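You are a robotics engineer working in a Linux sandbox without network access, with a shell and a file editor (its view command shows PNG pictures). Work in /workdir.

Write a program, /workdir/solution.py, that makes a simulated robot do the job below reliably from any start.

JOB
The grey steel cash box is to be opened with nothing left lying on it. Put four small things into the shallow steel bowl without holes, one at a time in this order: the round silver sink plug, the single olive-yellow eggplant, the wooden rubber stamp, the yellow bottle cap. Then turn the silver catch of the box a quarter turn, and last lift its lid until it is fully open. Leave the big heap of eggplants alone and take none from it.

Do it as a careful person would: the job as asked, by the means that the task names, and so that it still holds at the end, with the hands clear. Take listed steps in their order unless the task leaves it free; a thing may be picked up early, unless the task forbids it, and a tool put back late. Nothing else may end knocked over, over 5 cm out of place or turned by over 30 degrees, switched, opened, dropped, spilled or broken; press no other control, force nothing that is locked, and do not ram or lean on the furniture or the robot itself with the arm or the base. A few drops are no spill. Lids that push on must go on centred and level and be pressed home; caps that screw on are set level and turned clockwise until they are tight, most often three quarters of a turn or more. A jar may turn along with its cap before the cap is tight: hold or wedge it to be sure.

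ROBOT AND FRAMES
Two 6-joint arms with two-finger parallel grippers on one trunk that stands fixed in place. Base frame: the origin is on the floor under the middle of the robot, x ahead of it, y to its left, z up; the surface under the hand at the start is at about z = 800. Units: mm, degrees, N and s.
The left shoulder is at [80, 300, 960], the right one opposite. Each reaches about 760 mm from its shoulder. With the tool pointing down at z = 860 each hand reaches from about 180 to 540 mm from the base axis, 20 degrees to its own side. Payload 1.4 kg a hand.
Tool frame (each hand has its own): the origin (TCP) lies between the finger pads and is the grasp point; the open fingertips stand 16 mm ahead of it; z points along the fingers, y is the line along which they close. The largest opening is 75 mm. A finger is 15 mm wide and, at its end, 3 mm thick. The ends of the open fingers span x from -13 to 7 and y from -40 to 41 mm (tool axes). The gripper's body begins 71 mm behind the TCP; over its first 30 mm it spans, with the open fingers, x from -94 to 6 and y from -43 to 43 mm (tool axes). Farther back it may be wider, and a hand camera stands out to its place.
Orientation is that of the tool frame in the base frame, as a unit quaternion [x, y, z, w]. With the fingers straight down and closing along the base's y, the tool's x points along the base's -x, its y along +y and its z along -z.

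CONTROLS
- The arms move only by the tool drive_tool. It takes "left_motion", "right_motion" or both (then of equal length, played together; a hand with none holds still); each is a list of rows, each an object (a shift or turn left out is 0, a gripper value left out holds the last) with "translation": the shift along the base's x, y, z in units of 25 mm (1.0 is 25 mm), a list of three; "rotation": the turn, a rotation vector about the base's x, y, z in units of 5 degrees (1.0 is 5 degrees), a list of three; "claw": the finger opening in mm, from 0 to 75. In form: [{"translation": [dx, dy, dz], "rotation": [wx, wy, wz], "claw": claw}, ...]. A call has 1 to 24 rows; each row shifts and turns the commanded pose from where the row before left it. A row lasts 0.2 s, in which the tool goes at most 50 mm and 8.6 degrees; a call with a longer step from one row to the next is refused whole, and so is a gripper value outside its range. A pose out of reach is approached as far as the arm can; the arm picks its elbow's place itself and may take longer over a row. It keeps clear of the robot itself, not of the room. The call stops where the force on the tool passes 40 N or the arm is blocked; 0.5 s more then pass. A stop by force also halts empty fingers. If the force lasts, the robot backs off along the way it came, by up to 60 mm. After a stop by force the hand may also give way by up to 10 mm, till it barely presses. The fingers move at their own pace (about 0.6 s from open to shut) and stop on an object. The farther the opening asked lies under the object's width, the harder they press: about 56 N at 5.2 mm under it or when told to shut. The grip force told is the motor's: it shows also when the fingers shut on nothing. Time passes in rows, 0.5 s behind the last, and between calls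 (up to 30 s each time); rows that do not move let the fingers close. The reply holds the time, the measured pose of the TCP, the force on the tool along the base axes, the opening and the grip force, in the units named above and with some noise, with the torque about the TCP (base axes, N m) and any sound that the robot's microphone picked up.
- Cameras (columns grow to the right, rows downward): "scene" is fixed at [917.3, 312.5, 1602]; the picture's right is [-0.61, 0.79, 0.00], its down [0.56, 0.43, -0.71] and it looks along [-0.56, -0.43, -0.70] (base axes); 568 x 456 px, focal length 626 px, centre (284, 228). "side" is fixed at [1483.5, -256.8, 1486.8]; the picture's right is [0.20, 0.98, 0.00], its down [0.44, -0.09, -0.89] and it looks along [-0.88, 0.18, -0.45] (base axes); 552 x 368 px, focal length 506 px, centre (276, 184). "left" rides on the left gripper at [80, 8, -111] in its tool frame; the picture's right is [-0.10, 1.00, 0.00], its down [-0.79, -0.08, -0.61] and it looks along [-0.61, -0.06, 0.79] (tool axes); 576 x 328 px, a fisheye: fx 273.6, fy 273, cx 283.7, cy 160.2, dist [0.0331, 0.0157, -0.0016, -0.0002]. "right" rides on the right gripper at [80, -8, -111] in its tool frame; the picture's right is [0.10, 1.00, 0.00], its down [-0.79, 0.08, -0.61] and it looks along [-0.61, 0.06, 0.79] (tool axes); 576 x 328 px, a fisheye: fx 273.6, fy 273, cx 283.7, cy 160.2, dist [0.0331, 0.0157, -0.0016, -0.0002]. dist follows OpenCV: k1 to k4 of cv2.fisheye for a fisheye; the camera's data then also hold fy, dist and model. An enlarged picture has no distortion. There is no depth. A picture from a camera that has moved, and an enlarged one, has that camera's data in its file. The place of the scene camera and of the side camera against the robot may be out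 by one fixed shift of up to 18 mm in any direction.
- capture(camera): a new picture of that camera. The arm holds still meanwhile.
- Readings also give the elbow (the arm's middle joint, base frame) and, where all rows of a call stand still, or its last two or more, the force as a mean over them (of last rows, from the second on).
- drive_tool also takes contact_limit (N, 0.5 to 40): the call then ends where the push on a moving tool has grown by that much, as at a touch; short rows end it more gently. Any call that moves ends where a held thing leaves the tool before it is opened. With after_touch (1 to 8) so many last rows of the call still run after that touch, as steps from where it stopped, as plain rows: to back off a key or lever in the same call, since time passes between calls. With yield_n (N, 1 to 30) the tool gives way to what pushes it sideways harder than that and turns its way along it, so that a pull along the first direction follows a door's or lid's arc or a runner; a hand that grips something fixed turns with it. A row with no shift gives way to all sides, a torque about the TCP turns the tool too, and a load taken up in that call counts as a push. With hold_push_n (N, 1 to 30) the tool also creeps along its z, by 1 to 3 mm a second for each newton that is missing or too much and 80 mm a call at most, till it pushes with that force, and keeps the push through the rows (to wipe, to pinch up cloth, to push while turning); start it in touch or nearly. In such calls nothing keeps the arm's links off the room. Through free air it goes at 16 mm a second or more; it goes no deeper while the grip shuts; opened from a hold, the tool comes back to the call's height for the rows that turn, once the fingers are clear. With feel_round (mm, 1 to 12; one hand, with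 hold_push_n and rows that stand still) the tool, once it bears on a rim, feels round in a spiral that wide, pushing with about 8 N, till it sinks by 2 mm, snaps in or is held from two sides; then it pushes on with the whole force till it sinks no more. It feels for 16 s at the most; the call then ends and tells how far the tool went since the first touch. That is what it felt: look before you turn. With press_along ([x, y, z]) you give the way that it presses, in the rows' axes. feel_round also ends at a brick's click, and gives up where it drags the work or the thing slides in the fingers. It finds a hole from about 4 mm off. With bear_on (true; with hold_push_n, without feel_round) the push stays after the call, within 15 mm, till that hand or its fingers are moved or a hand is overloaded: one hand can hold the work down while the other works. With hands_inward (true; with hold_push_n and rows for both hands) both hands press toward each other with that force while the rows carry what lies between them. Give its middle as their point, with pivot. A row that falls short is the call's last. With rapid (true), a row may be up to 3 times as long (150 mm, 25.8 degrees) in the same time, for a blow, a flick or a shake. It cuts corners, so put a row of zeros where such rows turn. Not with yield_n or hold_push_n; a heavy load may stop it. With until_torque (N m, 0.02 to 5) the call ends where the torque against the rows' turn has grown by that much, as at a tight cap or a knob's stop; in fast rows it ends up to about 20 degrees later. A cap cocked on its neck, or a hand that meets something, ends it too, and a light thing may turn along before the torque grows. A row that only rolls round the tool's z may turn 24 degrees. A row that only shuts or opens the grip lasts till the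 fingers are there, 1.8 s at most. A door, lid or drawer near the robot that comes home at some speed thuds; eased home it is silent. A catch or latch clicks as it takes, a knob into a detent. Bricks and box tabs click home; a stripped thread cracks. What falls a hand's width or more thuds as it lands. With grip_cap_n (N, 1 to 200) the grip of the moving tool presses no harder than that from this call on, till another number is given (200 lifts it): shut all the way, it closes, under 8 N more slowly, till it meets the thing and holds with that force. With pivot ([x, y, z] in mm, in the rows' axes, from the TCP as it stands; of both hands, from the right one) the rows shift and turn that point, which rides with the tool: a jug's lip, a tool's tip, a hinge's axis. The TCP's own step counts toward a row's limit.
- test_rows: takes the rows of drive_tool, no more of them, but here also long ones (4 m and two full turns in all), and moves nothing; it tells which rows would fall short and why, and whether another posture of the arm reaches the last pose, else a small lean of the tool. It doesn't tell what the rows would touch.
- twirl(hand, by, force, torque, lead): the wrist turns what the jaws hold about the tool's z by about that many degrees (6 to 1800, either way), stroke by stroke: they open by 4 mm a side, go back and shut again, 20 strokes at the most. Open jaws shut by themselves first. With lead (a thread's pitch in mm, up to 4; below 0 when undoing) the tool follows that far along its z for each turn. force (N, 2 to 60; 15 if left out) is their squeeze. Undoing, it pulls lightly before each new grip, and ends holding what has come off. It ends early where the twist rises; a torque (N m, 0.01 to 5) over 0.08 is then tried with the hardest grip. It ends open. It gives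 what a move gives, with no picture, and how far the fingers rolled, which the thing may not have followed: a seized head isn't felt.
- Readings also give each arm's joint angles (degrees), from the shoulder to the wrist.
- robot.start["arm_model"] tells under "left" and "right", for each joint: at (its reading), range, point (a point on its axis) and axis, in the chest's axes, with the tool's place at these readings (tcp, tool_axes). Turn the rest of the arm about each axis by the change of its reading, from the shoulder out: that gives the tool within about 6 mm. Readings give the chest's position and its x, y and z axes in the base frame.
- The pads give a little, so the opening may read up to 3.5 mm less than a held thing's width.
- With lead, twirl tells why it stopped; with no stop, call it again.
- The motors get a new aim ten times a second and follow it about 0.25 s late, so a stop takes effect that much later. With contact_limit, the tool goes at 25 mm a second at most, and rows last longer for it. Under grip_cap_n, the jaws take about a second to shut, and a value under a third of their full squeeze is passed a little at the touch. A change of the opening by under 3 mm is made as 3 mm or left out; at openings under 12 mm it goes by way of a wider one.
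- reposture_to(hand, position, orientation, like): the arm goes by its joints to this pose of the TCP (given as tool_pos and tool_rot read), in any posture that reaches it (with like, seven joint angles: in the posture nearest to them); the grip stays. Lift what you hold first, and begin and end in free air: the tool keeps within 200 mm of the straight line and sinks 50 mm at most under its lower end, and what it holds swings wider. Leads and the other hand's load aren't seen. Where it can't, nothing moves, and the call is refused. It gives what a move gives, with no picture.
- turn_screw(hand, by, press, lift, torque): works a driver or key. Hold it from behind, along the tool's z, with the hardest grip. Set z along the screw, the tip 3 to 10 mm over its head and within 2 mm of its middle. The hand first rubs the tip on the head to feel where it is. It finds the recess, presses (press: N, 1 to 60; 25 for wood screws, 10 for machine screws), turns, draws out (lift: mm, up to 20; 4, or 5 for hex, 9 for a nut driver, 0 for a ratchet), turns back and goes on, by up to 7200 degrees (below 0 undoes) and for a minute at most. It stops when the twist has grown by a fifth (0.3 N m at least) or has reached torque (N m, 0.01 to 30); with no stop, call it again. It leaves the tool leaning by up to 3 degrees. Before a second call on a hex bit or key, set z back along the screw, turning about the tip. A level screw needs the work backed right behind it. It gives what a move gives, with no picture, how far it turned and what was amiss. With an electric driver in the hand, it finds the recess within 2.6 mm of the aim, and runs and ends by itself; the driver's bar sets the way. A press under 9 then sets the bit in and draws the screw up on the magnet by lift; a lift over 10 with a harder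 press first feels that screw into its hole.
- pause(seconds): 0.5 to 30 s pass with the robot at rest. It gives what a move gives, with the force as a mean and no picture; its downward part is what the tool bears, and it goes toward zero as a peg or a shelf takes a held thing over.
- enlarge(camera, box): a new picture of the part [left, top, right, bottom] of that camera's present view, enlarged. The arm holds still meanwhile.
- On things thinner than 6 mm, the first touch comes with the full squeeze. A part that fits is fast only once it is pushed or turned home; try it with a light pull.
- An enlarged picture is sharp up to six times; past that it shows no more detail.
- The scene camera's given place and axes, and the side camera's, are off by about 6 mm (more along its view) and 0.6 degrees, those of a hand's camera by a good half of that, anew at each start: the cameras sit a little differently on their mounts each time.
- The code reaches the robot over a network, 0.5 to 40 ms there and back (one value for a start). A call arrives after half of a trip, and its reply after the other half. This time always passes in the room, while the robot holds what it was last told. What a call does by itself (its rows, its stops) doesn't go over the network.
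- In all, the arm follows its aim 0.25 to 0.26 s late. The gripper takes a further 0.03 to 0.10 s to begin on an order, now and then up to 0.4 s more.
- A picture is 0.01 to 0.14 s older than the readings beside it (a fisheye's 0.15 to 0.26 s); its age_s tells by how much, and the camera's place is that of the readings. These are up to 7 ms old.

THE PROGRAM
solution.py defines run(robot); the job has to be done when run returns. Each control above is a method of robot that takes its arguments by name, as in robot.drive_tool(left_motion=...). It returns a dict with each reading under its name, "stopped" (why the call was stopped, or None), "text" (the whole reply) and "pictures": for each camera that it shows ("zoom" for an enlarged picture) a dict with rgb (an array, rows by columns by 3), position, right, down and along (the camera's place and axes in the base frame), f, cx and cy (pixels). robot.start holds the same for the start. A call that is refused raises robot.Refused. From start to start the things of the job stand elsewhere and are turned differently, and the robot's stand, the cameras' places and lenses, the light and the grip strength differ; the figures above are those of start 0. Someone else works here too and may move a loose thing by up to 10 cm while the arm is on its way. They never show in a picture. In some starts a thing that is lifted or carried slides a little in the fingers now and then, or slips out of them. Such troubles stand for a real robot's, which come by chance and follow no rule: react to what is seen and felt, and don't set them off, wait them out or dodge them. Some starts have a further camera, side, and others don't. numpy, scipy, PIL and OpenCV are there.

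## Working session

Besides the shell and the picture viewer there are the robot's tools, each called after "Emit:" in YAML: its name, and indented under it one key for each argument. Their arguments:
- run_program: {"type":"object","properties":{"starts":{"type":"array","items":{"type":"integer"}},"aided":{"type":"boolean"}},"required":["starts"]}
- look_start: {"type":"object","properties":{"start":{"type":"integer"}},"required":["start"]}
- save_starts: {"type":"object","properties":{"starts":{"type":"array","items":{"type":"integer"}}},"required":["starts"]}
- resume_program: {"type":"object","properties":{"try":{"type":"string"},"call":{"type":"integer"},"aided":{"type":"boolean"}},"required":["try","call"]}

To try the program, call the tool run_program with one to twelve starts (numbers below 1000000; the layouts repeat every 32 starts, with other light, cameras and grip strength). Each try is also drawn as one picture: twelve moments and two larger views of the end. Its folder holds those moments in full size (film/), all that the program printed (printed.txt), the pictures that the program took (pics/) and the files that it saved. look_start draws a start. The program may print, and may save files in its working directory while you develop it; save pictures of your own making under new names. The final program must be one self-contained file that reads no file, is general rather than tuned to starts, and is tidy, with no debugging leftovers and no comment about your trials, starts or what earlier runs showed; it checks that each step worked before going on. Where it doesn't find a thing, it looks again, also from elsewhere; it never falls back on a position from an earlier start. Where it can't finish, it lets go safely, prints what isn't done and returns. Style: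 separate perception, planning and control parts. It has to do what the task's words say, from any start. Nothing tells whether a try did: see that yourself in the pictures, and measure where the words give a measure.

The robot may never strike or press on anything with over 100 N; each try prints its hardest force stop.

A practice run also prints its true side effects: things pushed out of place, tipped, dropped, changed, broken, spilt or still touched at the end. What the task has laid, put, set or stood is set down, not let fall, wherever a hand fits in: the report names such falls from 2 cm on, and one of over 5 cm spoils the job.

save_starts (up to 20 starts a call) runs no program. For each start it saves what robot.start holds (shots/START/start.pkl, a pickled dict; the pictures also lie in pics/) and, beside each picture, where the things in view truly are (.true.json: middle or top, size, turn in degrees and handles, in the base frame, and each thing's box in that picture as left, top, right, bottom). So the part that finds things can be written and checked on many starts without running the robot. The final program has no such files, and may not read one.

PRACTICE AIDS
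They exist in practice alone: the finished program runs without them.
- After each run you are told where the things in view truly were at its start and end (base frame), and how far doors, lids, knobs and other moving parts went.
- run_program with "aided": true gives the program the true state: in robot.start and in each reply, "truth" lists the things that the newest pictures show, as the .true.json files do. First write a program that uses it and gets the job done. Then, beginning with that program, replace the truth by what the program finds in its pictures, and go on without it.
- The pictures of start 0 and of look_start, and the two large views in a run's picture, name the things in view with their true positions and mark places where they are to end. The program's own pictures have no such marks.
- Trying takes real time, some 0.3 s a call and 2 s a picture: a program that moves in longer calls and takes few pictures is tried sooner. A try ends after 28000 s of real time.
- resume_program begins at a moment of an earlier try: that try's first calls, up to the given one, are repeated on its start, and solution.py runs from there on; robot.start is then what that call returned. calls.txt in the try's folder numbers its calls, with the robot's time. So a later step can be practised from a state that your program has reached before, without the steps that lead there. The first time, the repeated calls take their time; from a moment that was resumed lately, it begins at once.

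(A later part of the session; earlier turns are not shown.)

```bash
cd /workdir; cat dev/parts/30_vision.py
```

```text
# ======================================================================================
# Perception, part 1: pictures, and fitting outlines to their edges.
# ======================================================================================

class View:
    """A picture, its camera's pose (x right, y down, z along) and a mask of what may be used."""

    def __init__(self, picture):
        self.rgb = picture["rgb"]
        self.smooth = cv2.GaussianBlur(self.rgb.astype(np.float32), (0, 0), 0.7)
        axes = np.array([picture["right"], picture["down"], picture["along"]]).T
        self.camera = pose(picture["position"], Rotation.from_matrix(axes).as_matrix())
        self.focal = np.array([picture["f"], picture.get("fy", picture["f"])])
        self.centre = np.array([picture["cx"], picture["cy"]])
        self.dist = picture.get("dist")
        self.size = np.array(self.rgb.shape[1::-1])
        self.free = np.ones(self.rgb.shape[:2], bool)
        self.white = np.percentile(self.smooth[::4, ::4], 80, axis=(0, 1))

    @property
    def eye(self):
        return self.camera[:3, 3]

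    def pixels(self, local):
        if self.dist is None:
            return self.centre + self.focal * local[..., :2] / np.maximum(local[..., 2:], 1.0)
        radius = np.linalg.norm(local[..., :2], axis=-1, keepdims=True) + 1e-9
        angle = np.arctan2(radius, local[..., 2:])
        return self.centre + self.focal * local[..., :2] / radius * angle * self.bulge(np.minimum(angle, 1.6))

    def bulge(self, angle):
        return np.polyval(np.r_[self.dist[::-1], 1], angle ** 2)

    def project(self, points, camera=None):
        return self.pixels(carry(inverse(self.camera if camera is None else camera), points))

    def rays(self, pixels):
        plane = (np.asarray(pixels, float) - self.centre) / self.focal
        depth = np.ones_like(plane[..., :1])
        if self.dist is not None:
            radius = angle = np.linalg.norm(plane, axis=-1, keepdims=True) + 1e-9
            for _ in range(8):
                angle = radius / self.bulge(angle)
            plane, depth = plane / radius * np.sin(angle), np.cos(angle)
        return unit(np.concatenate([plane, depth], -1) @ self.camera[:3, :3].T)

    def at_height(self, pixels, z):
        rays = self.rays(pixels)
        return self.eye + rays * (z - self.eye[2]) / np.minimum(rays[..., 2:], -1e-3)

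    def scale(self, point):
        """Pixels for each mm at a point."""
        return self.focal[0] / np.linalg.norm(point - self.eye)

    def shows(self, pixels):
        inside = ((pixels > 3) & (pixels < self.size - 4)).all(-1)
        index = np.clip(pixels, 0, self.size - 1).astype(int)
        return inside & self.free[index[..., 1], index[..., 0]]

    def silhouette(self, parts, grow=0):
        mask = np.zeros(self.free.shape, np.uint8)
        for part in parts:
            if self.dist is not None and len(part) < 12:
                part = ((part[:, None] + part[None]) / 2).reshape(-1, 3)
            hull = cv2.convexHull((np.clip(self.project(part), -4000, 4000) * 16).astype(np.int32))
            cv2.fillConvexPoly(mask, hull, 1, shift=4)
        if grow:
            mask = cv2.dilate(mask, cv2.getStructuringElement(cv2.MORPH_ELLIPSE, (2 * grow + 1,) * 2))
        return mask > 0

    def without(self, parts, grow=2):
        """The same view, with what these convex parts hide left out."""
        view = copy.copy(self)
        view.free = self.free & ~self.silhouette(parts, grow)
        return view

    def levelled(self, centre, half, step):
        """The view as if the camera looked straight down, `half` pixels of `step` mm round a point."""
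        marks = np.arange(-half, half + 1) * step
        pixels = self.project(centre + np.dstack([*np.meshgrid(marks, -marks), np.zeros((len(marks),) * 2)]))
        x, y, height = (self.eye - centre) / step
        view = View({"rgb": sample(self.smooth, pixels), "position": self.eye, "right": (1, 0, 0),
                     "down": (0, -1, 0), "along": -UP, "f": height, "cx": half + x, "cy": half - y})
        view.free, view.white = self.shows(pixels), self.white
        return view

    def likeness(self, colour):
        """For each pixel, from 0 to 1, how well it has a colour."""
        red, green, blue = np.moveaxis(np.log((self.smooth + 8) / (self.white + 8)), 2, 0)
        tints, (low, high) = np.dstack([red - green, green - blue, (red + green) / 2]), np.array(colour).T
        beyond = np.maximum(low - tints, tints - high).clip(0) / [0.04, 0.06, 0.12]
        return np.exp(-0.5 * (beyond ** 2).sum(2)).astype(np.float32)


def sample(image, pixels):
    """The image at an array (rows by columns by 2) of pixel positions."""
    pixels = pixels.astype(np.float32)
    return cv2.remap(image, pixels[..., 0], pixels[..., 1], cv2.INTER_LINEAR, borderMode=cv2.BORDER_REPLICATE)


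@dataclass
class Outline:
    """Points on edges, with each edge's direction and the way to its brighter side (or zeros)."""
    points: np.ndarray
    along: np.ndarray
    bright: np.ndarray

    @staticmethod
    def of_lines(lines, step):
        """From lines given as (start, end, way to the brighter side)."""
        starts, ends, bright = np.array(lines, float).transpose(1, 0, 2)
        counts = np.maximum(np.round(np.linalg.norm(ends - starts, axis=1) / step), 1).astype(int)
        line = np.repeat(np.arange(len(counts)), counts)
        shares = np.concatenate([(np.arange(count) + 0.5) / count for count in counts])
        return Outline(starts[line] + shares[:, None] * (ends - starts)[line], unit(ends - starts)[line], bright[line])

    def moved(self, frame):
        return Outline(carry(frame, self.points), self.along @ frame[:3, :3].T, self.bright @ frame[:3, :3].T)

    def seen(self, view, camera=None):
        """Pixel positions, edge normals in the picture and the sign of the step along these."""
        pixels = view.project(self.points, camera)
        along = unit(view.project(self.points + self.along, camera) - pixels)
        normals = np.stack([along[:, 1], -along[:, 0]], 1)
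        signs = np.sign(((view.project(self.points + self.bright, camera) - pixels) * normals).sum(1))
        return pixels, normals, signs


def find_edges(view, pixels, normals, signs, reach):
    """The best edge within `reach` of each pixel along its normal, and a trust from 0 to 1."""
    steps = np.arange(-reach - 1, reach + 1.01, 0.5)
    lines = pixels[:, None] + steps[None, :, None] * normals[:, None]
    sideways = (normals[:, ::-1] * [-1.5, 1.5])[:, None]
    profile = sum(sample(view.smooth, lines + k * sideways) for k in (-1, 0, 1)) / 3
    change, steps = profile[:, 2:] - profile[:, :-2], steps[1:-1]
    slope = np.where(change.mean(-1) * signs[:, None] < 0, 0, np.sqrt((change ** 2).mean(-1)))
    peaks = (slope[:, 1:-1] >= slope[:, :-2]) & (slope[:, 1:-1] > slope[:, 2:])
    merit = np.where(peaks, np.sqrt(slope[:, 1:-1]) * np.exp(-0.5 * (steps[1:-1] / reach) ** 2), 0)
    best, rows = merit.argmax(1) + 1, np.arange(len(pixels))
    before, top, after = (slope[rows, best + k] for k in (-1, 0, 1))
    offset = steps[best] + 0.5 * np.clip(0.5 * (before - after) / np.minimum(before - 2 * top + after, -1e-6), -0.5, 0.5)
    return pixels + offset[:, None] * normals, np.where(merit.max(1) > 0, np.clip((top - 1) / 4, 0, 1), 0)


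@dataclass
class Fit:
    """Fitted parameters, how many outline points met an edge, of how many, and what they tell."""
    values: np.ndarray
    hits: float = 0.0
    count: int = 0
    information: np.ndarray = None

    @property
    def share(self):
        return self.hits / max(self.count, 1)


def fit_outline(view, outline_from, camera_at, start, doubt, reaches=(10, 5, 3, 2), slack=0.7):
    """Fits parameters, with a prior about zero, till an outline lies on the picture's edges.

    `camera_at(values)` is the camera's pose in the outline's frame, `outline_from(eye)` the
    outline as seen from there.
    """
    values, prior = np.array(start, float), np.linalg.inv(doubt)
    for reach in reaches:
        camera = camera_at(values)
        outline = outline_from(camera[:3, 3])
        pixels, normals, signs = outline.seen(view, camera)
        used = view.shows(pixels)
        if used.sum() < 8:
            return Fit(values)
        points, normals = outline.points[used], normals[used]
        edges, trust = find_edges(view, pixels[used], normals, signs[used], reach)

        def gaps(trial):
            return ((view.project(points, camera_at(trial)) - edges) * normals).sum(1)

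        gap = gaps(values)
        slopes = np.stack([(gaps(values + step) - gap) / 0.01 for step in 0.01 * np.eye(len(values))], 1)
        for narrowing in range(1, 5):
            weight = trust / (1 + (gap / max(slack, reach / 2 / narrowing)) ** 2) ** 2
            information = slopes.T @ (slopes * weight[:, None])
            step = -np.linalg.solve(information + prior, slopes.T @ (weight * gap) + prior @ values)
            values, gap = values + step, gap + slopes @ step
    return Fit(values, (trust * np.exp(-0.5 * (gap / slack) ** 2)).sum(), len(gap), information)


def edge_field(view, blur):
    """The direction toward the brighter side, at full length on any clear edge."""
    light = cv2.GaussianBlur(np.log(view.smooth.mean(2) + 20), (0, 0), blur)
    slope = np.dstack([cv2.Sobel(light, -1, 1, 0), cv2.Sobel(light, -1, 0, 1)]) * blur / 8
    slope = slope / (np.linalg.norm(slope, axis=2, keepdims=True) + 0.03) * view.free[..., None]
    slope[[0, -1]] = slope[:, [0, -1]] = 0
    return slope.astype(np.float32)


def edge_support(field_, pixels, normals, signs):
    """For each row of pixel positions, how well the picture's edges bear it out."""
    slope = sample(field_, pixels)
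    across = (slope * normals).sum(-1)
    along = np.abs(slope[..., 0] * normals[..., 1] - slope[..., 1] * normals[..., 0])
    return np.maximum(np.where(signs == 0, np.abs(across), across * signs) - 0.7 * along, 0).sum(-1)


def best_apart(scores, places, apart, count):
    """Indices of the highest scores whose places differ by more than `apart`."""
    scores, chosen = np.array(scores, float), []
    while len(chosen) < count and np.isfinite(scores.max()):
        chosen.append(scores.argmax())
        scores[(np.abs(places - places[chosen[-1]]) <= apart).all(1)] = -np.inf
    return chosen


def contour(parts, eye, step=4.0):
    """The outer edge of some convex parts, as seen from `eye`."""
    sight = np.vstack(parts).mean(0) - eye
    across = np.linalg.svd(sight[None])[2][1:].T

    def flat(points):
        return (points - eye) @ across * (sight @ sight) / ((points - eye) @ sight)[:, None]

    hulls = [ConvexHull(flat(part)) for part in parts]
    outline = Outline.of_lines([(part[a], part[b], np.zeros(3)) for part, hull in zip(parts, hulls)
                                for a, b in hull.simplices], step)
    outer = np.min([(flat(outline.points) @ hull.equations[:, :2].T + hull.equations[:, 2]).max(1)
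                    for hull in hulls], 0) > -0.2
    return Outline(outline.points[outer], outline.along[outer], outline.bright[outer])


def finger_outline():
    lines = []
    for side in (-1, 1):
        mirror = np.array([1, side, 1])
        for a, b, bright in (((7, 40.6, 12), (7, 44.3, -9), (0, 1, 0)), ((7, 46.5, -16), (7, 58.1, -44), (0, 1, 0)),
                             ((-16, 38.4, 7.8), (-39.3, 38.4, -28.1), (0, -1, 0))):
            lines.append((a * mirror, b * mirror, bright * mirror))
        lines += [((7, 38.5, 14.7) * mirror, (7, 39.1, 14.7) * mirror, UP)] * 3
    return Outline.of_lines(lines, 4)


def box_outline(eye, step=6.0):
    """The edges of the shut box that show from `eye`, in the box's frame."""
    corners = np.array([(1, -1, 0), (1, 1, 0), (-1, 1, 0), (-1, -1, 0)]) * np.r_[BOX_HALF, 0]
    top, front, lines = BOX_HEIGHT * UP, BOX_HALF[0], []
    outward = [heading(90 * side) for side in range(4)]
    facing = [unit(eye - (corners[i] + corners[(i + 1) % 4] + top) / 2) @ outward[i] for i in range(4)]
    for i in range(4):
        a, b = corners[i], corners[(i + 1) % 4]
        pieces = [(a, b)] if i else [(a, (front, -TAB_HALF - 2, 0)), ((front, TAB_HALF + 2, 0), b)]
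        if not 0 < facing[i] < 0.1:
            lines += [(p + top, q + top, -np.sign(facing[i]) * outward[i]) for p, q in pieces]
        if facing[i] > 0:
            lines.append((a, b, -UP))
        if (facing[i] > 0) != (facing[i - 1] > 0):
            lines.append((a, a + top, outward[i - 1] if facing[i] > 0 else outward[i]))
    tab = [(front, -TAB_HALF, 0), (TAB_END, -TAB_HALF, 0), (TAB_END, TAB_HALF, 0), (front, TAB_HALF, 0)] + top
    lines += [(a, b, np.zeros(3)) for a, b in zip(tab, tab[1:])]
    return Outline.of_lines(lines, step)


def nudged(frame, values):
    """A pose shifted by the first three values and turned about itself by the last three."""
    return pose(frame[:3, 3] + values[:3], turn(values[3:]) @ frame[:3, :3])


def find_mount(view, given):
    """The hand camera's pose in the tool frame, from the wide open fingers in its picture."""
    outline, doubt = finger_outline(), np.diag(np.array([3, 3, 3, 0.3, 0.3, 0.3]) ** 2)
    fits = [fit_outline(view, lambda eye: outline, lambda values: nudged(given, values),
                        np.r_[given[:3, :3] @ [x, y, 0], 0, 0, 0], doubt)
            for x in (0, -5, 5) for y in (0, -5, 5)]
    best = max(fits, key=lambda fit: fit.hits)
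    return nudged(given, best.values), best.share


def sight_box(view, hand, mount, box, doubt):
    """Fits the true pose of the hand to its camera's picture of the shut box."""
    def camera_at(values):
        return inverse(box) @ nudged(hand, values) @ mount

    camera, starts = hand @ mount, [np.zeros(6)]
    outline = box_outline(carry(inverse(box), camera[:3, 3])).moved(box)
    _, normals, signs = outline.seen(view, camera)
    span = np.clip(2.5 * np.sqrt(np.diag(doubt)[3:].max()) + 0.6 * np.sqrt(np.diag(doubt)[:3].max()), 2, 14)
    pans = np.arange(-span, span + 0.1, 0.7)
    swings = np.array(list(itertools.product(pans, pans, np.linspace(-0.6, 0.6, 7) * span)))
    pixels = view.pixels(np.einsum("pi,kij->kpj", carry(inverse(camera), outline.points), turn(swings)))
    support = edge_support(edge_field(view, 2.0), pixels, normals, signs)
    for i in best_apart(support, swings, 2.4, 5):
        rotvec = camera[:3, :3] @ swings[i]
        starts.append(np.r_[turned_about(hand, camera[:3, 3], rotvec)[:3, 3] - hand[:3, 3], rotvec])
    fits = [fit_outline(view, box_outline, camera_at, start, 4 * doubt) for start in starts]
    return max(fits, key=lambda fit: fit.hits - 0.3 * fit.values @ np.linalg.solve(doubt, fit.values))
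```

```bash
cd /workdir; cat dev/parts/35_finding.py
```

```text
# ======================================================================================
# Perception, part 2: finding the box, the bowl and the small things in a picture.
# ======================================================================================

@dataclass
class Finding:
    """A pose, and from 0 to 1 how well the picture bears it out."""
    frame: np.ndarray = None
    score: float = 0.0


def best_of(findings):
    return max(findings, key=lambda finding: finding.score, default=Finding())


def edge_tensor(image, faint):
    """For each pixel (cos 2a, sin 2a) of its edge's normal, at full length on a clear edge."""
    across, down = (np.atleast_3d(cv2.Sobel(image, -1, *order)) / 8 for order in ((1, 0), (0, 1)))
    tensor = np.dstack([(across ** 2 - down ** 2).mean(2), 2 * (across * down).mean(2)])
    return tensor / (cv2.dilate(np.linalg.norm(tensor, axis=2), np.ones((3, 3)))[..., None] + faint ** 2)


def sweep(view, parts, poses, colour, centre, reach, step, count):
    """Slides a shape's silhouette, in each of some poses, over the level round `centre`.

    Gives the poses, at places apart, where the picture best shows its edges and its colour.
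    """
    shapes = [placed(shifted(frame, centre), parts) for frame in poses]
    points = np.vstack([np.vstack(shape) for shape in shapes])
    shadow = view.eye + (points - view.eye) * (centre[2] - view.eye[2]) / np.minimum(points[:, 2:] - view.eye[2], -20)
    rim, inner = int(min(np.abs(shadow - centre).max(), 250) / step) + 4, int(reach / step)
    level = view.levelled(centre, inner + rim, step)
    edges = edge_tensor(np.log(level.smooth + 20), 0.014) * level.free[..., None]
    likeness = np.where(level.free, level.likeness(colour), 0.3).astype(np.float32)
    scores, window = [], np.s_[inner:inner + 2 * rim + 1]
    for shape in shapes:
        mask = level.silhouette(shape)[window, window].astype(np.float32)
        kernel = edge_tensor(cv2.GaussianBlur(mask, (0, 0), 0.8), 0.1)
        scores.append(cv2.matchTemplate(edges, kernel, cv2.TM_CCORR) / np.linalg.norm(kernel, axis=2).sum()
                      * cv2.matchTemplate(likeness, mask, cv2.TM_CCORR) / mask.sum())
    scores, marks = np.reshape(scores, (len(poses), -1)), np.arange(-inner, inner + 1) * step
    shifts = np.stack(np.meshgrid(marks, -marks, 0), -1).reshape(-1, 3)
    return [shifted(poses[scores[:, i].argmax()], centre + shifts[i])
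            for i in best_apart(scores.max(0), shifts, 5 * step, count)]


def fit_pose(view, outline_from, frame, doubt, first):
    """Fits a pose to edges at most `first` mm away; `doubt` is in mm for its shift, degrees for its turn."""
    scale = view.scale(frame[:3, 3])
    fit = fit_outline(view, outline_from, lambda values: inverse(nudged(frame, values)) @ view.camera,
                      np.zeros(6), np.diag(np.square(doubt) + 1e-6),
                      np.round(np.geomspace(max(first * scale, 2.5), 2, 4)), np.clip(0.55 * scale, 0.9, 1.6))
    frame = nudged(frame, fit.values)
    whole = len(outline_from(carry(inverse(frame), view.eye)).points)
    return Finding(frame, fit.hits / max(fit.count, 0.6 * whole))


def fit_near(view, outline_from, frame, doubt, first):
    """The best fit from starting places all over the doubt."""
    shifts = itertools.product(*[(0, -1.2 * spread, 1.2 * spread) if spread > first / 2 else (0,) for spread in doubt[:3]])
    return best_of(fit_pose(view, outline_from, shifted(frame, shift), doubt, first) for shift in shifts)


def fit_box(view, frame, doubt=(8, 8, 0, 0, 0, 4)):
    return fit_pose(view, box_outline, frame, doubt, 9)


def find_box(view, centre, reach):
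    """The shut box as the camera has it, which may be a little off the table and off level."""
    def fitted(frame):
        return fit_box(view, frame, (10, 10, 10, 0.6, 0.6, 5))

    def front_shown(frame):
        parts = [LID_PARTS[1], *placed(pose(CATCH_PIVOT), CATCH_PARTS)]
        return fit_pose(view, lambda eye: contour(parts, eye, 2.0), frame, (0.7, 0.7, 0.7, 0, 0, 0), 2).score

    lid, poses = cuboid(np.r_[-BOX_HALF, 0], np.r_[BOX_HALF, 0]), [standing((0, 0, 0), yaw) for yaw in range(0, 180, 3)]
    frames = sweep(view, [lid], poses, BOX_COLOUR, np.r_[centre[:2], TABLE_Z + BOX_HEIGHT], reach, 3.0, 8)
    found = best_of(fitted(shifted(frame, -BOX_HEIGHT * UP)) for frame in frames)
    ways = [fitted(found.frame @ standing((0, 0, 0), back)) for back in (0, 180)]
    return max(ways, key=lambda way: way.score + front_shown(way.frame))


def fit_open_box(view, scene):
    """The box by its body alone."""
    view = view.without(placed(scene.lid(), LID_PARTS), 4)
    return fit_near(view, lambda eye: contour(BOX_PARTS, eye), scene.box, (6, 6, 0, 0, 0, 3), 6)


def fit_bowl(view, place, doubt=(5, 5, 1, 0, 0, 0)):
    rim = ring(BOWL_RADIUS, BOWL_HEIGHT, 120)
    outline = Outline(rim, np.cross(UP, unit(rim * [1, 1, 0])), np.zeros_like(rim))
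    return fit_near(view, lambda eye: outline, pose(place), doubt, 6)


def find_bowl(view, centre, reach):
    frames = sweep(view, [ring(BOWL_RADIUS, 0, 60)], [np.eye(4)], ANY_COLOUR,
                   np.r_[centre[:2], TABLE_Z + BOWL_HEIGHT], reach, 3.0, 6)
    return best_of(fit_bowl(view, frame[:3, 3] - BOWL_HEIGHT * UP) for frame in frames)


def fit_thing(view, shape, frame, doubt=(4, 4, 0)):
    """Fits a small thing near a pose to the picture's edges; the score also counts its colour."""
    found = fit_near(view, lambda eye: contour(shape.parts, eye), frame, (*doubt, 0, 0, 8 * bool(shape.lying_turns)), 3.5)
    inside = view.silhouette(placed(found.frame, shape.parts)) & view.free
    return Finding(found.frame, found.score * view.likeness(shape.colour)[inside].sum() / max(inside.sum(), 1))


def find_thing(view, shape, scene, centre, reach):
    """A small thing on the box, in the bowl or on the table."""
    rests, findings = shape.rests(), []
    beside_box = view.without(placed(scene.box, BOX_PARTS + LID_PARTS))
    for part, z in ((view, TABLE_Z + BOX_HEIGHT), (beside_box, TABLE_Z)):
        for rough in sweep(part, shape.parts, rests, shape.colour, np.r_[centre[:2], z], reach, 2.5, 5):
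            spot = carry(rough, shape.points.mean(0))
            spot[2] = scene.floor(spot)
            if abs(spot[2] - z) < 25:
                findings += [fit_thing(part, shape, frame)
                             for frame in sweep(part, shape.parts, rests, shape.colour, spot, 18, 1.5, 2)]
    return best_of(findings)


def find_angle(view, box, parts, pivot, axis, angles):
    """The angle of some parts, given about their pivot, that turn about an axis of the box; and its score."""
    view = copy.copy(view)
    view.camera = inverse(box) @ view.camera
    size = np.abs(np.vstack(parts)).max()
    found = best_of(fit_pose(view, lambda eye: contour(parts, eye, size / 25), pose(pivot, turn(angle * axis)),
                             np.r_[0.7, 0.7, 0.7, 5 * np.abs(axis)], size / 20) for angle in angles)
    return turn_between(np.eye(4), found.frame) @ axis, found.score


def find_catch_angle(view, box):
    return find_angle(view, box, CATCH_PARTS, CATCH_PIVOT, UP, range(0, 91, 6))


def find_lid_angle(view, box):
    return find_angle(view, box, [part - HINGE for part in LID_PARTS], HINGE, np.array([0, -1.0, 0]), range(0, 101, 4))


class Cameras:
    """Takes pictures: with a fixed camera, placed by the box that it sees, or with a hand's."""

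    def __init__(self, robot):
        self.robot = robot
        self.name, self.correction = None, np.eye(4)
        self.mounts = {side: self.mount(side) for side in ("left", "right")}

    def mount(self, side):
        view = View(self.robot.start["pictures"][side])
        given = inverse(read_tool(self.robot.start, side)) @ view.camera
        found, share = find_mount(view, given)
        return found if share > 0.5 else given

    def choose(self, name):
        self.name, self.correction = name, np.eye(4)

    def level_by(self, box):
        """Corrects the fixed camera so that the box stands level on the table; gives its pose then."""
        level = standing(np.r_[box[:2, 3], TABLE_Z], bearing(box[:3, 0]))
        self.correction = level @ inverse(box) @ self.correction
        return level

    def corrected(self, picture):
        view = View(picture)
        view.camera = self.correction @ view.camera
        return view

    def whole(self):
        return self.corrected(self.robot.capture(camera=self.name)["pictures"][self.name])

    def zoom(self, point, radius):
        whole = self.corrected(self.robot.start["pictures"][self.name])
        middle, half = np.clip(whole.project(point), 0, whole.size), radius * whole.scale(point)
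        box = np.r_[np.maximum(middle - half, 0), np.minimum(middle + half, whole.size)]
        return self.corrected(self.robot.enlarge(camera=self.name, box=box.astype(int).tolist())["pictures"]["zoom"])

    def from_hand(self, side, hand, opening):
        view = View(self.robot.capture(camera=side)["pictures"][side])
        view.camera = hand @ self.mounts[side]
        return view.without(placed(hand, [*finger_parts(opening), KNUCKLES]), 4)
```

```bash
cd /workdir; cat dev/parts/40_planning.py dev/parts/50_control.py
```

```text
# ======================================================================================
# Planning: poses and ways that the arm reaches with room to spare.
# ======================================================================================

def cuboid_distance(points, low, high):
    beyond = np.maximum(low - points, points - high)
    return np.linalg.norm(np.maximum(beyond, 0), axis=1) + np.minimum(beyond.max(1), 0)


def bowl_distance(scene, points):
    section = np.stack([scene.from_bowl(points), points[:, 2] - TABLE_Z], 1)
    starts, runs = BOWL_PROFILE[:-1], np.diff(BOWL_PROFILE, axis=0)
    offsets = section[:, None] - starts
    shares = np.clip((offsets * runs).sum(-1) / (runs ** 2).sum(-1), 0, 1)
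    distance = np.linalg.norm(offsets - shares[..., None] * runs, axis=-1).min(1)
    under = (section[:, 0] < BOWL_RADIUS) & (points[:, 2] < scene.bowl_floor(points))
    return np.where(under, -distance, distance)


def distances(scene, points, skip=()):
    """How far each point is from everything in the scene but the parts named in `skip`."""
    found = [np.full(len(points), 1000.0)]
    if "table" not in skip:
        found.append(points[:, 2] - TABLE_Z)
    if "box" not in skip:
        found.append(cuboid_distance(carry(inverse(scene.box), points), np.r_[-BOX_HALF, 0], np.r_[BOX_HALF, HINGE[2]]))
    if "lid" not in skip:
        local = carry(inverse(scene.lid()), points)
        found.append(cuboid_distance(local, np.r_[-BOX_HALF, HINGE[2]], np.r_[BOX_HALF, BOX_HEIGHT]))
        found.append(cuboid_distance(local, np.array([0, -TAB_HALF, HINGE[2]]), np.array([TAB_END, TAB_HALF, BOX_HEIGHT])))
    if "catch" not in skip:
        local = carry(inverse(scene.catch()), points)
        found.append(cuboid_distance(local, WING_LOW - 18 * UP, WING_HIGH))
        found.append(cuboid_distance(local, TONGUE_LOW, TONGUE_HIGH))
    if "bowl" not in skip:
        found.append(bowl_distance(scene, points))
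    found = np.min(found, 0)
    for name, frame in scene.things.items():
        near = np.linalg.norm(points - frame[:3, 3], axis=1) < 120
        if name not in skip and near.any():
            found[near] = np.minimum(found[near], SHAPES[name].distance(carry(inverse(frame), points[near])))
    return found


SUPPORTS = ("table", "box", "lid", "bowl")


@dataclass
class Load:
    """A thing in the hand, its pose in the tool frame, and the fingers' opening on it."""
    name: str
    frame: np.ndarray
    width: float = 32.0

    @property
    def points(self):
        return carry(self.frame, SHAPES[self.name].points)


@dataclass
class Grasp:
    hand: np.ndarray
    hover: np.ndarray
    opening: float
    cost: float


class Planner:
    LEANS = np.arange(10, 66, 5)
    WRIST_RADIUS = 45.0
    # Where each thing is wished in the bowl: outward from the shoulder, and to the left.
    SPOTS = {"plug": (-8, 28), "eggplant": (42, 8), "stamp": (12, -32), "cap": (-38, -18)}

    def __init__(self, calibration, scene):
        self.chain, self.calibration, self.scene = calibration.chain, calibration, scene
        self.hands = {}

    def azimuth(self, point):
        return bearing(point - self.chain.points[0])

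    def joints(self, hand, margin=4.0, seed=None):
        """Joint angles for a pose of the hand, none nearer to its end than `margin`; else None."""
        if seed is None:
            seed = self.chain.home + [self.azimuth(hand[:3, 3]) * self.chain.axes[0, 2], 10, -15, -10, 0, 0]
            roll = turn_between(self.chain.forward(seed), hand) @ hand[:3, 2]
            seed[5] += roll * np.sign(self.chain.axes[5] @ self.chain.tool[:3, 2])
        q = self.calibration.solve(hand, seed)
        if q is None:
            return None
        q[5] = wrap(q[5])
        return q if self.chain.margin(q) >= margin else None

    def hand_points(self, opening):
        opening = round(opening / 2) * 2
        if opening not in self.hands:
            self.hands[opening] = hand_points(opening)
        return self.hands[opening]

    def room(self, hand, opening, skip=()):
        return distances(self.scene, carry(hand, self.hand_points(opening)), skip).min()

    def arm_room(self, q, opening, load=None, skip=()):
        """The least distance of the hand, its load, the wrist and the forearm from the scene."""
        hand, joints = self.calibration.hand(q), self.chain.links(q)[1]
        points = carry(hand, self.hand_points(opening))
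        if load:
            points = np.vstack([points, carry(hand, load.points[::3])])
        links = np.vstack([joints[3:5], spaced(joints[2], joints[3], 50)])
        return min(distances(self.scene, points, skip).min(), distances(self.scene, links).min() - self.WRIST_RADIUS)

    def raised(self, q, height):
        """Joint angles with the hand that much higher, leaned outward as far as that needs."""
        hand = shifted(self.calibration.hand(q), height * UP)
        outward = np.cross(heading(self.azimuth(hand[:3, 3])), UP)
        for lean in range(0, 41, 5):
            higher = self.joints(turned_about(hand, hand[:3, 3], lean * outward), seed=q)
            if higher is not None:
                return higher
        return None

    def route(self, start, goal, opening, load=None):
        """The lowest way between two postures that keeps clear; it rises at either end if need be."""
        def room(path):
            steps = [q for a, b in zip(path, path[1:]) for q in np.linspace(a, b, int(np.abs(b - a).max() / 2.5) + 2)]
            rooms = np.array([self.arm_room(q, opening, load) for q in steps])
            places = np.array([self.chain.forward(q)[:3, 3] for q in steps])
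            wanted = np.minimum(rooms[0] - 3 + 0.3 * np.linalg.norm(places - places[0], axis=1),
                                rooms[-1] - 3 + 0.3 * np.linalg.norm(places - places[-1], axis=1))
            return (rooms - np.minimum(wanted, 16)).min()

        heights = [self.calibration.hand(q)[2, 3] for q in (start, goal)]
        best = (-np.inf, None)
        for level in [min(heights)] + list(max(heights) + np.array([0, 20, 45, 80, 130, 200])):
            vias = [self.raised(q, level - z) for q, z in zip((start, goal), heights) if level > z + 3]
            if all(via is not None for via in vias):
                path = [start] + vias + [goal]
                best = max(best, (room(path), path), key=lambda entry: entry[0])
                if best[0] >= 0:
                    break
        if best[0] < -10:
            raise Trouble("there is no clear way for the arm")
        return best[1][1:]

    def lookouts(self, point, off_axis, distance):
        """Poses, on one side after the other, from which the camera sees a point that far off the fingers' axis."""
        seen = CAMERA_PLACE + distance * turn([0, -off_axis, 0]) @ UP
        for swerve in (0, 20, -20, 40, -40):
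            for lean in self.LEANS[1:]:
                axes = tool_axes(self.azimuth(point) + swerve, lean)
                hand = pose(point - axes @ seen, axes)
                q = self.joints(hand)
                if q is not None and self.arm_room(q, WIDEST) > 25:
                    yield hand
                    break

    def grasp(self, name):
        """The best way to take a thing where it is that also lets it be set in the bowl."""
        frame = self.scene.things[name]
        hold = SHAPES[name].hold_for(frame)
        spot, opening, found = carry(frame, hold.height * UP), min(hold.width + 26, WIDEST), []
        for swerve, lean in itertools.product((0, -15, 15, -30, 30, -50, 50, -75, 75), self.LEANS):
            for axes in self.closings(tool_axes(self.azimuth(spot) + swerve, lean), frame):
                hand = pose(spot - axes @ [-1.5, 0, hold.depth], axes)
                lift = max(0, 2.0 - self.room(hand, opening, skip=(*self.scene.things, "catch")))
                hand = shifted(hand, lift * UP)
                hover = shifted(hand, 48 * unit(UP * 0.7 - axes[:, 2]))
                q = self.joints(hand, 6)
                if q is None or lift > 9 or any(self.joints(near, 2, q) is None for near in (hover, shifted(hand, 28 * UP))):
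                    continue
                ways = [blend(hand, hover, share) for share in (0, 0.5, 1)]
                room = min(self.room(way, opening, skip=(name, *SUPPORTS)) for way in ways)
                if room > 1 and min(self.room(way, opening, skip=(name,)) for way in ways) > 0:
                    cost = lean + 0.3 * abs(swerve) + 4 * max(0, 12 - room) + 1.2 * max(0, 16 - self.chain.margin(q))
                    found.append(Grasp(hand, hover, opening, cost + 2 * max(0, lift - 4)))
        for grasp in sorted(found, key=lambda grasp: grasp.cost)[:15]:
            if self.placing(Load(name, inverse(grasp.hand) @ frame), grasp.hand) is not None:
                return grasp
        raise Trouble(f"the hand has no way to take the {name}")

    @staticmethod
    def closings(axes, frame):
        """The tool's axes as they are for an upright thing, else rolled to close across the thing."""
        if frame[2, 2] > 0.7:
            return [axes]
        across = unit(np.cross(axes[:, 2], frame[:3, 2]))
        return [np.stack([np.cross(y, axes[:, 2]), y, axes[:, 2]], 1) for y in (across, -across)]

    def placing(self, load, hand):
        """The pose of the hand that sets its load in the bowl as it hangs at `hand`; or None."""
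        azimuth, opening, options = self.azimuth(self.scene.bowl), load.width + 20, []
        wish = self.scene.bowl + turn(azimuth * UP) @ np.r_[self.SPOTS[load.name], 0]
        steps = np.arange(-54, 55, 6)
        spots = self.scene.bowl + np.array([(x, y, 0) for x in steps for y in steps if np.hypot(x, y) < 56])
        for swerve in (0, -20, 20, -40, 40, -65, 65):
            axes = turn((azimuth + swerve - bearing(hand[:3, 2])) * UP) @ hand[:3, :3]
            hanging = load.points @ axes.T
            for spot in spots:
                place = spot - hanging.mean(0)
                place[2] += (self.scene.bowl_floor(hanging + place) - (hanging + place)[:, 2]).max()
                crowding = max(0, 9 - distances(self.scene, (hanging + place)[::2], skip=(load.name, *SUPPORTS)).min())
                perched = (hanging + place)[:, 2].min() - TABLE_Z - BOWL_PROFILE[0, 1]
                cost = 0.3 * np.linalg.norm(spot - wish) + 0.1 * abs(swerve) + 3 * crowding + 2.5 * perched
                options.append((cost, pose(place, axes)))
        best = (np.inf, None)
        behind_tips = self.hand_points(opening)[self.hand_points(opening)[:, 2] < -25]
        for cost, goal in sorted(options, key=lambda option: option[0])[:400]:
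            if cost >= best[0]:
                break
            while distances(self.scene, carry(goal, load.points), skip=(load.name, *SUPPORTS)).min() < -1:
                goal = shifted(goal, 2 * UP)
            q = self.joints(goal, 5)
            if q is None or self.joints(shifted(goal, 45 * UP), 2, q) is None:
                continue
            room = min(self.room(goal, opening, skip=(load.name, "table", "bowl")),
                       distances(self.scene, carry(goal, behind_tips), skip=(load.name,)).min())
            if room > 0:
                best = min(best, (cost + 3 * max(0, 10 - room), goal), key=lambda option: option[0])
        return best[1]

    def press(self):
        """The pose in which the fingertips bear on the lid, in the corner farthest from the catch."""
        spot = carry(self.scene.box, [-48, -66, BOX_HEIGHT])
        for lean in self.LEANS[2:]:
            axes = tool_axes(self.azimuth(spot), lean)
            hand = pose(spot - FINGERTIP * axes[:, 2], axes)
            if all(self.joints(shifted(hand, height * UP)) is not None for height in (0, 50)):
                return hand
        raise Trouble("the second hand does not reach the box")

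    def on_wing(self, angle, flip, lean, lift=0.0):
        """The hand with its fingertips on the two faces of the catch's wing."""
        catch = self.scene.catch(angle)
        z = tool_axes(self.azimuth(catch[:3, 3]), lean)[:, 2]
        x = flip * unit(np.cross(catch[:3, 1], z))
        axes = np.stack([x, np.cross(z, x), z], 1)
        hand = pose(carry(catch, (WING_LOW + WING_HIGH) / 2) - axes @ [-3, 0, 10], axes)
        lowest = carry(hand, self.hand_points(6))[:, 2].min()
        return shifted(hand, (catch[2, 3] + WING_LOW[2] + 2.5 - lowest + lift) * UP)

    def catch_stroke(self):
        """The angles through which one grip turns the catch, at most a little past its stop; and the hand's poses."""
        first, options = self.scene.catch_angle, []
        for flip, lean in itertools.product((1, -1), (0, 4, 8, 12, 16, 20, 25, 30)):
            def reached(angle):
                return all(self.joints(self.on_wing(angle, flip, lean, lift), margin) is not None
                           for lift, margin in ((0, 5), (25, 2)))

            angles = list(itertools.takewhile(reached, np.linspace(first, CATCH_OPEN + 6, int((CATCH_OPEN - first) / 5) + 2)))
            if len(angles) > 1:
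                options.append((angles[-1] - 0.4 * lean, angles, flip, lean))
        if not options:
            raise Trouble("the hand does not reach the catch")
        _, angles, flip, lean = max(options, key=lambda option: option[0])
        return angles, [self.on_wing(angle, flip, lean) for angle in angles]

    def under_tab(self, angle, radius, gap, dip, side):
        """The open hand on edge, its lower fingertip `gap` under the lid at `radius` from the hinge."""
        axes = tool_axes(bearing(-self.scene.box[:3, 0]), 90 - dip, 90 * side)
        tip = carry(self.scene.lid(angle), HINGE + [radius, 0, -gap])
        return pose(tip - axes @ [-3, -np.sign(axes[2, 1]) * WIDEST / 2, FINGERTIP], axes)

    def lid_stroke(self):
        """Poses that bring a finger before the tab and under it, and those that then swing the lid open."""
        first, best = self.scene.lid_angle, (0.0, None)
        angles = np.linspace(first, LID_OPEN + 1, int((LID_OPEN - first) / 10) + 2)
        for side, dip in itertools.product((1, -1), (20, 28)):
            def hand(angle, radius, gap):
                return self.under_tab(angle, radius, gap, np.interp(angle, (60, 100), (dip, dip - 5)), side)

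            radii = np.interp(angles, (35, 80), (158, 146))
            approach = [hand(first, radius, 12) for radius in (205, 185, radii[0])]
            swing = [hand(angle, radius, 0) for angle, radius in zip(angles, radii)]
            postures = [self.joints(way, 0) for way in approach + swing]
            if all(q is not None for q in postures):
                room = min(min(self.chain.margin(q), self.arm_room(q, WIDEST, skip=("lid", "box", "catch")), 15)
                           for q in postures)
                best = max(best, (room - 0.1 * (dip - 20), (approach, swing)), key=lambda option: option[0])
        if best[1] is None:
            raise Trouble("the hand has no way to the lid's tab")
        return best[1]


# ======================================================================================
# Control, part 1: one arm, driven through joint angles to poses of its true hand.
# ======================================================================================

class Arm:
    ROWS_A_CALL = 24
    STILL = [{}] * 3
    # How far each joint trails its command, and the least step that is worth asking of it.
    FRICTION = np.array([0.22, 0.55, 0.5, 0.42, 0.28, 0.3])
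    LEAST_STEP = np.array([0.1, 0.15, 0.2, 0.2, 0.2, 0.5])

    def __init__(self, robot, side, scene):
        self.robot, self.side = robot, side
        self.chain = Chain(robot.start["arm_model"][side], np.array(robot.start["chest position"]))
        self.calibration = Calibration(self.chain)
        self.plan = Planner(self.calibration, scene)
        self.read(robot.start)
        self.aim = self.q.copy()
        self.drag, self.sag = np.zeros(6), np.zeros(6)
        self.load = None
        self.parking = None

    def read(self, reply):
        self.reply = reply
        self.width = reply[self.side + "_width"]
        rounded = np.array(reply[self.side + "_joint angles"])[self.chain.joints]
        exact = self.chain.solve(read_tool(reply, self.side), rounded)
        self.q = exact if exact is not None and np.abs(exact - rounded).max() < 1 else rounded

    @property
    def hand(self):
        return self.calibration.hand(self.q)

    def drive(self, rows, **options):
        self.read(self.robot.drive_tool(**{self.side + "_motion": rows}, **options))

    def rows_along(self, path, speed):
        """Rows of at most `speed` mm that take the command along joint angles, easing in and out."""
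        poses = [self.chain.forward(q) for q in path]
        lengths = [max(np.linalg.norm(b[:3, 3] - a[:3, 3]), 5 * np.linalg.norm(turn_between(a, b)), 1e-3)
                   for a, b in zip(poses, poses[1:])]
        along = np.r_[0, np.cumsum(lengths)]
        count = int(along[-1] / speed) + (3 if along[-1] > speed else 1)
        pace = np.minimum(np.minimum(np.arange(1, count + 1), np.arange(count, 0, -1)), 3)
        marks = np.r_[0, np.cumsum(pace)] / pace.sum() * along[-1]
        stops = np.array([np.interp(marks, along, joint) for joint in np.array(path).T]).T
        poses = [self.chain.forward(q) for q in stops]
        return stops[1:], [{"translation": ((b[:3, 3] - a[:3, 3]) / 25).tolist(),
                            "rotation": (turn_between(a, b) / 5).tolist()} for a, b in zip(poses, poses[1:])]

    def command(self, aims, speed):
        stops, rows = self.rows_along(aims, speed)
        rows += self.STILL
        for first in range(0, len(rows), self.ROWS_A_CALL):
            self.drive(rows[first:first + self.ROWS_A_CALL])
            if self.reply["stopped"] or "out of reach" in self.reply["text"]:
                self.start_afresh()
                raise Trouble(f"the {self.side} arm stopped short: {self.reply['stopped'] or 'out of reach'}")
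        self.aim = stops[-1]

    def start_afresh(self):
        """Takes the command to be where the arm is, after the robot has moved it by itself."""
        self.aim, self.drag = self.q + self.sag, np.zeros(6)

    def follow(self, path, speed, touching=False):
        """Moves through joint angles, leading each joint by its friction and its sag."""
        aims, drag, last = [self.aim], self.drag, self.q
        for goal in path:
            for q in np.linspace(last, goal, int(np.abs(goal - last).max() / 3) + 2)[1:]:
                drag = np.clip(drag + (q - last) / 0.08, -1, 1)
                aims.append(np.clip(q + self.sag + self.FRICTION * drag, *(self.chain.range + [0.2, -0.2]).T))
                last = q
        self.command(aims, speed)
        self.drag = drag
        if not touching:
            self.sag = np.clip(self.aim - self.q - self.FRICTION * drag, -3, 3)

    def slide(self, *goals, speed=12.0, touching=False):
        """Moves in straight lines through poses."""
        path = [self.q]
        for start, goal in zip((self.hand, *goals), goals):
            count = int(max(np.linalg.norm(goal[:3, 3] - start[:3, 3]) / 12, np.linalg.norm(turn_between(start, goal)) / 5)) + 1
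            for share in np.arange(1, count + 1) / count:
                path.append(self.calibration.solve(blend(start, goal, share), path[-1]))
                if path[-1] is None or self.chain.margin(path[-1]) < -4:
                    raise Trouble(f"a pose is out of the {self.side} arm's reach")
        self.follow(path[1:], speed, touching)

    def settle(self, goal):
        """Goes slowly to a pose in free air and works off what the soft joints leave."""
        self.slide(goal, speed=6)
        weight, damping = np.array([1, 1, 1.3, 1.2, 1.2, 1.2]), np.diag(np.array([1, 2, 1.5, 0.5, 0.5, 0.3]) ** 2)
        for _ in range(3):
            error = np.r_[goal[:3, 3] - self.hand[:3, 3], turn_between(self.hand, goal)]
            if np.linalg.norm(error[:3]) < 1.5:
                break
            jacobian, used, before = self.chain.jacobian(self.q)[1] * weight[:, None], np.ones(6, bool), self.q
            for _ in range(3):
                slopes = jacobian * used
                step = np.linalg.solve(slopes.T @ slopes + damping, slopes.T @ (error * weight))
                used = np.abs(step) > self.LEAST_STEP
            lead = used * (step + 0.6 * self.FRICTION * (np.sign(step) - self.drag))
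            self.command([self.aim, self.aim + lead], 6)
            moved = self.q - before
            self.drag = np.where(np.abs(moved) > 0.08, np.sign(moved), np.clip(self.drag + (lead - moved) / self.FRICTION, -1, 1))
            self.sag = self.aim - self.q - self.FRICTION * self.drag

    def travel(self, q):
        self.follow(self.plan.route(self.q, q, self.width, self.load), 30)

    def go(self, hand):
        q = self.plan.joints(hand, 1)
        if q is None:
            raise Trouble(f"a pose is out of the {self.side} arm's reach")
        self.travel(q)

    def rise(self, height):
        higher = self.plan.raised(self.q, height)
        if higher is not None:
            self.follow([higher], 12)

    def park(self):
        """Swings the arm up and out to its own side, clear of the things and of the cameras' view."""
        if self.parking is None:
            self.slide(shifted(self.hand, [-40, 0, 90]), speed=25)
            outward = np.sign(self.chain.points[0, 1] * self.chain.axes[0, 2])
            self.parking = self.q + [45 * outward, 0, 0, 0, 0, 0]
            self.follow([self.parking], 35)
        elif np.abs(self.q - self.parking).max() > 5:
            self.travel(self.parking)

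    def come_to_rest(self):
        for _ in range(4):
            before = self.hand[:3, 3]
            self.drive(self.STILL)
            if np.linalg.norm(self.hand[:3, 3] - before) < 0.6:
                break

    def open(self, width):
        self.drive([{"claw": min(width, WIDEST)}])

    def grip(self, force):
        self.drive([{"claw": 0.0}, {}, {}], grip_cap_n=force)
```

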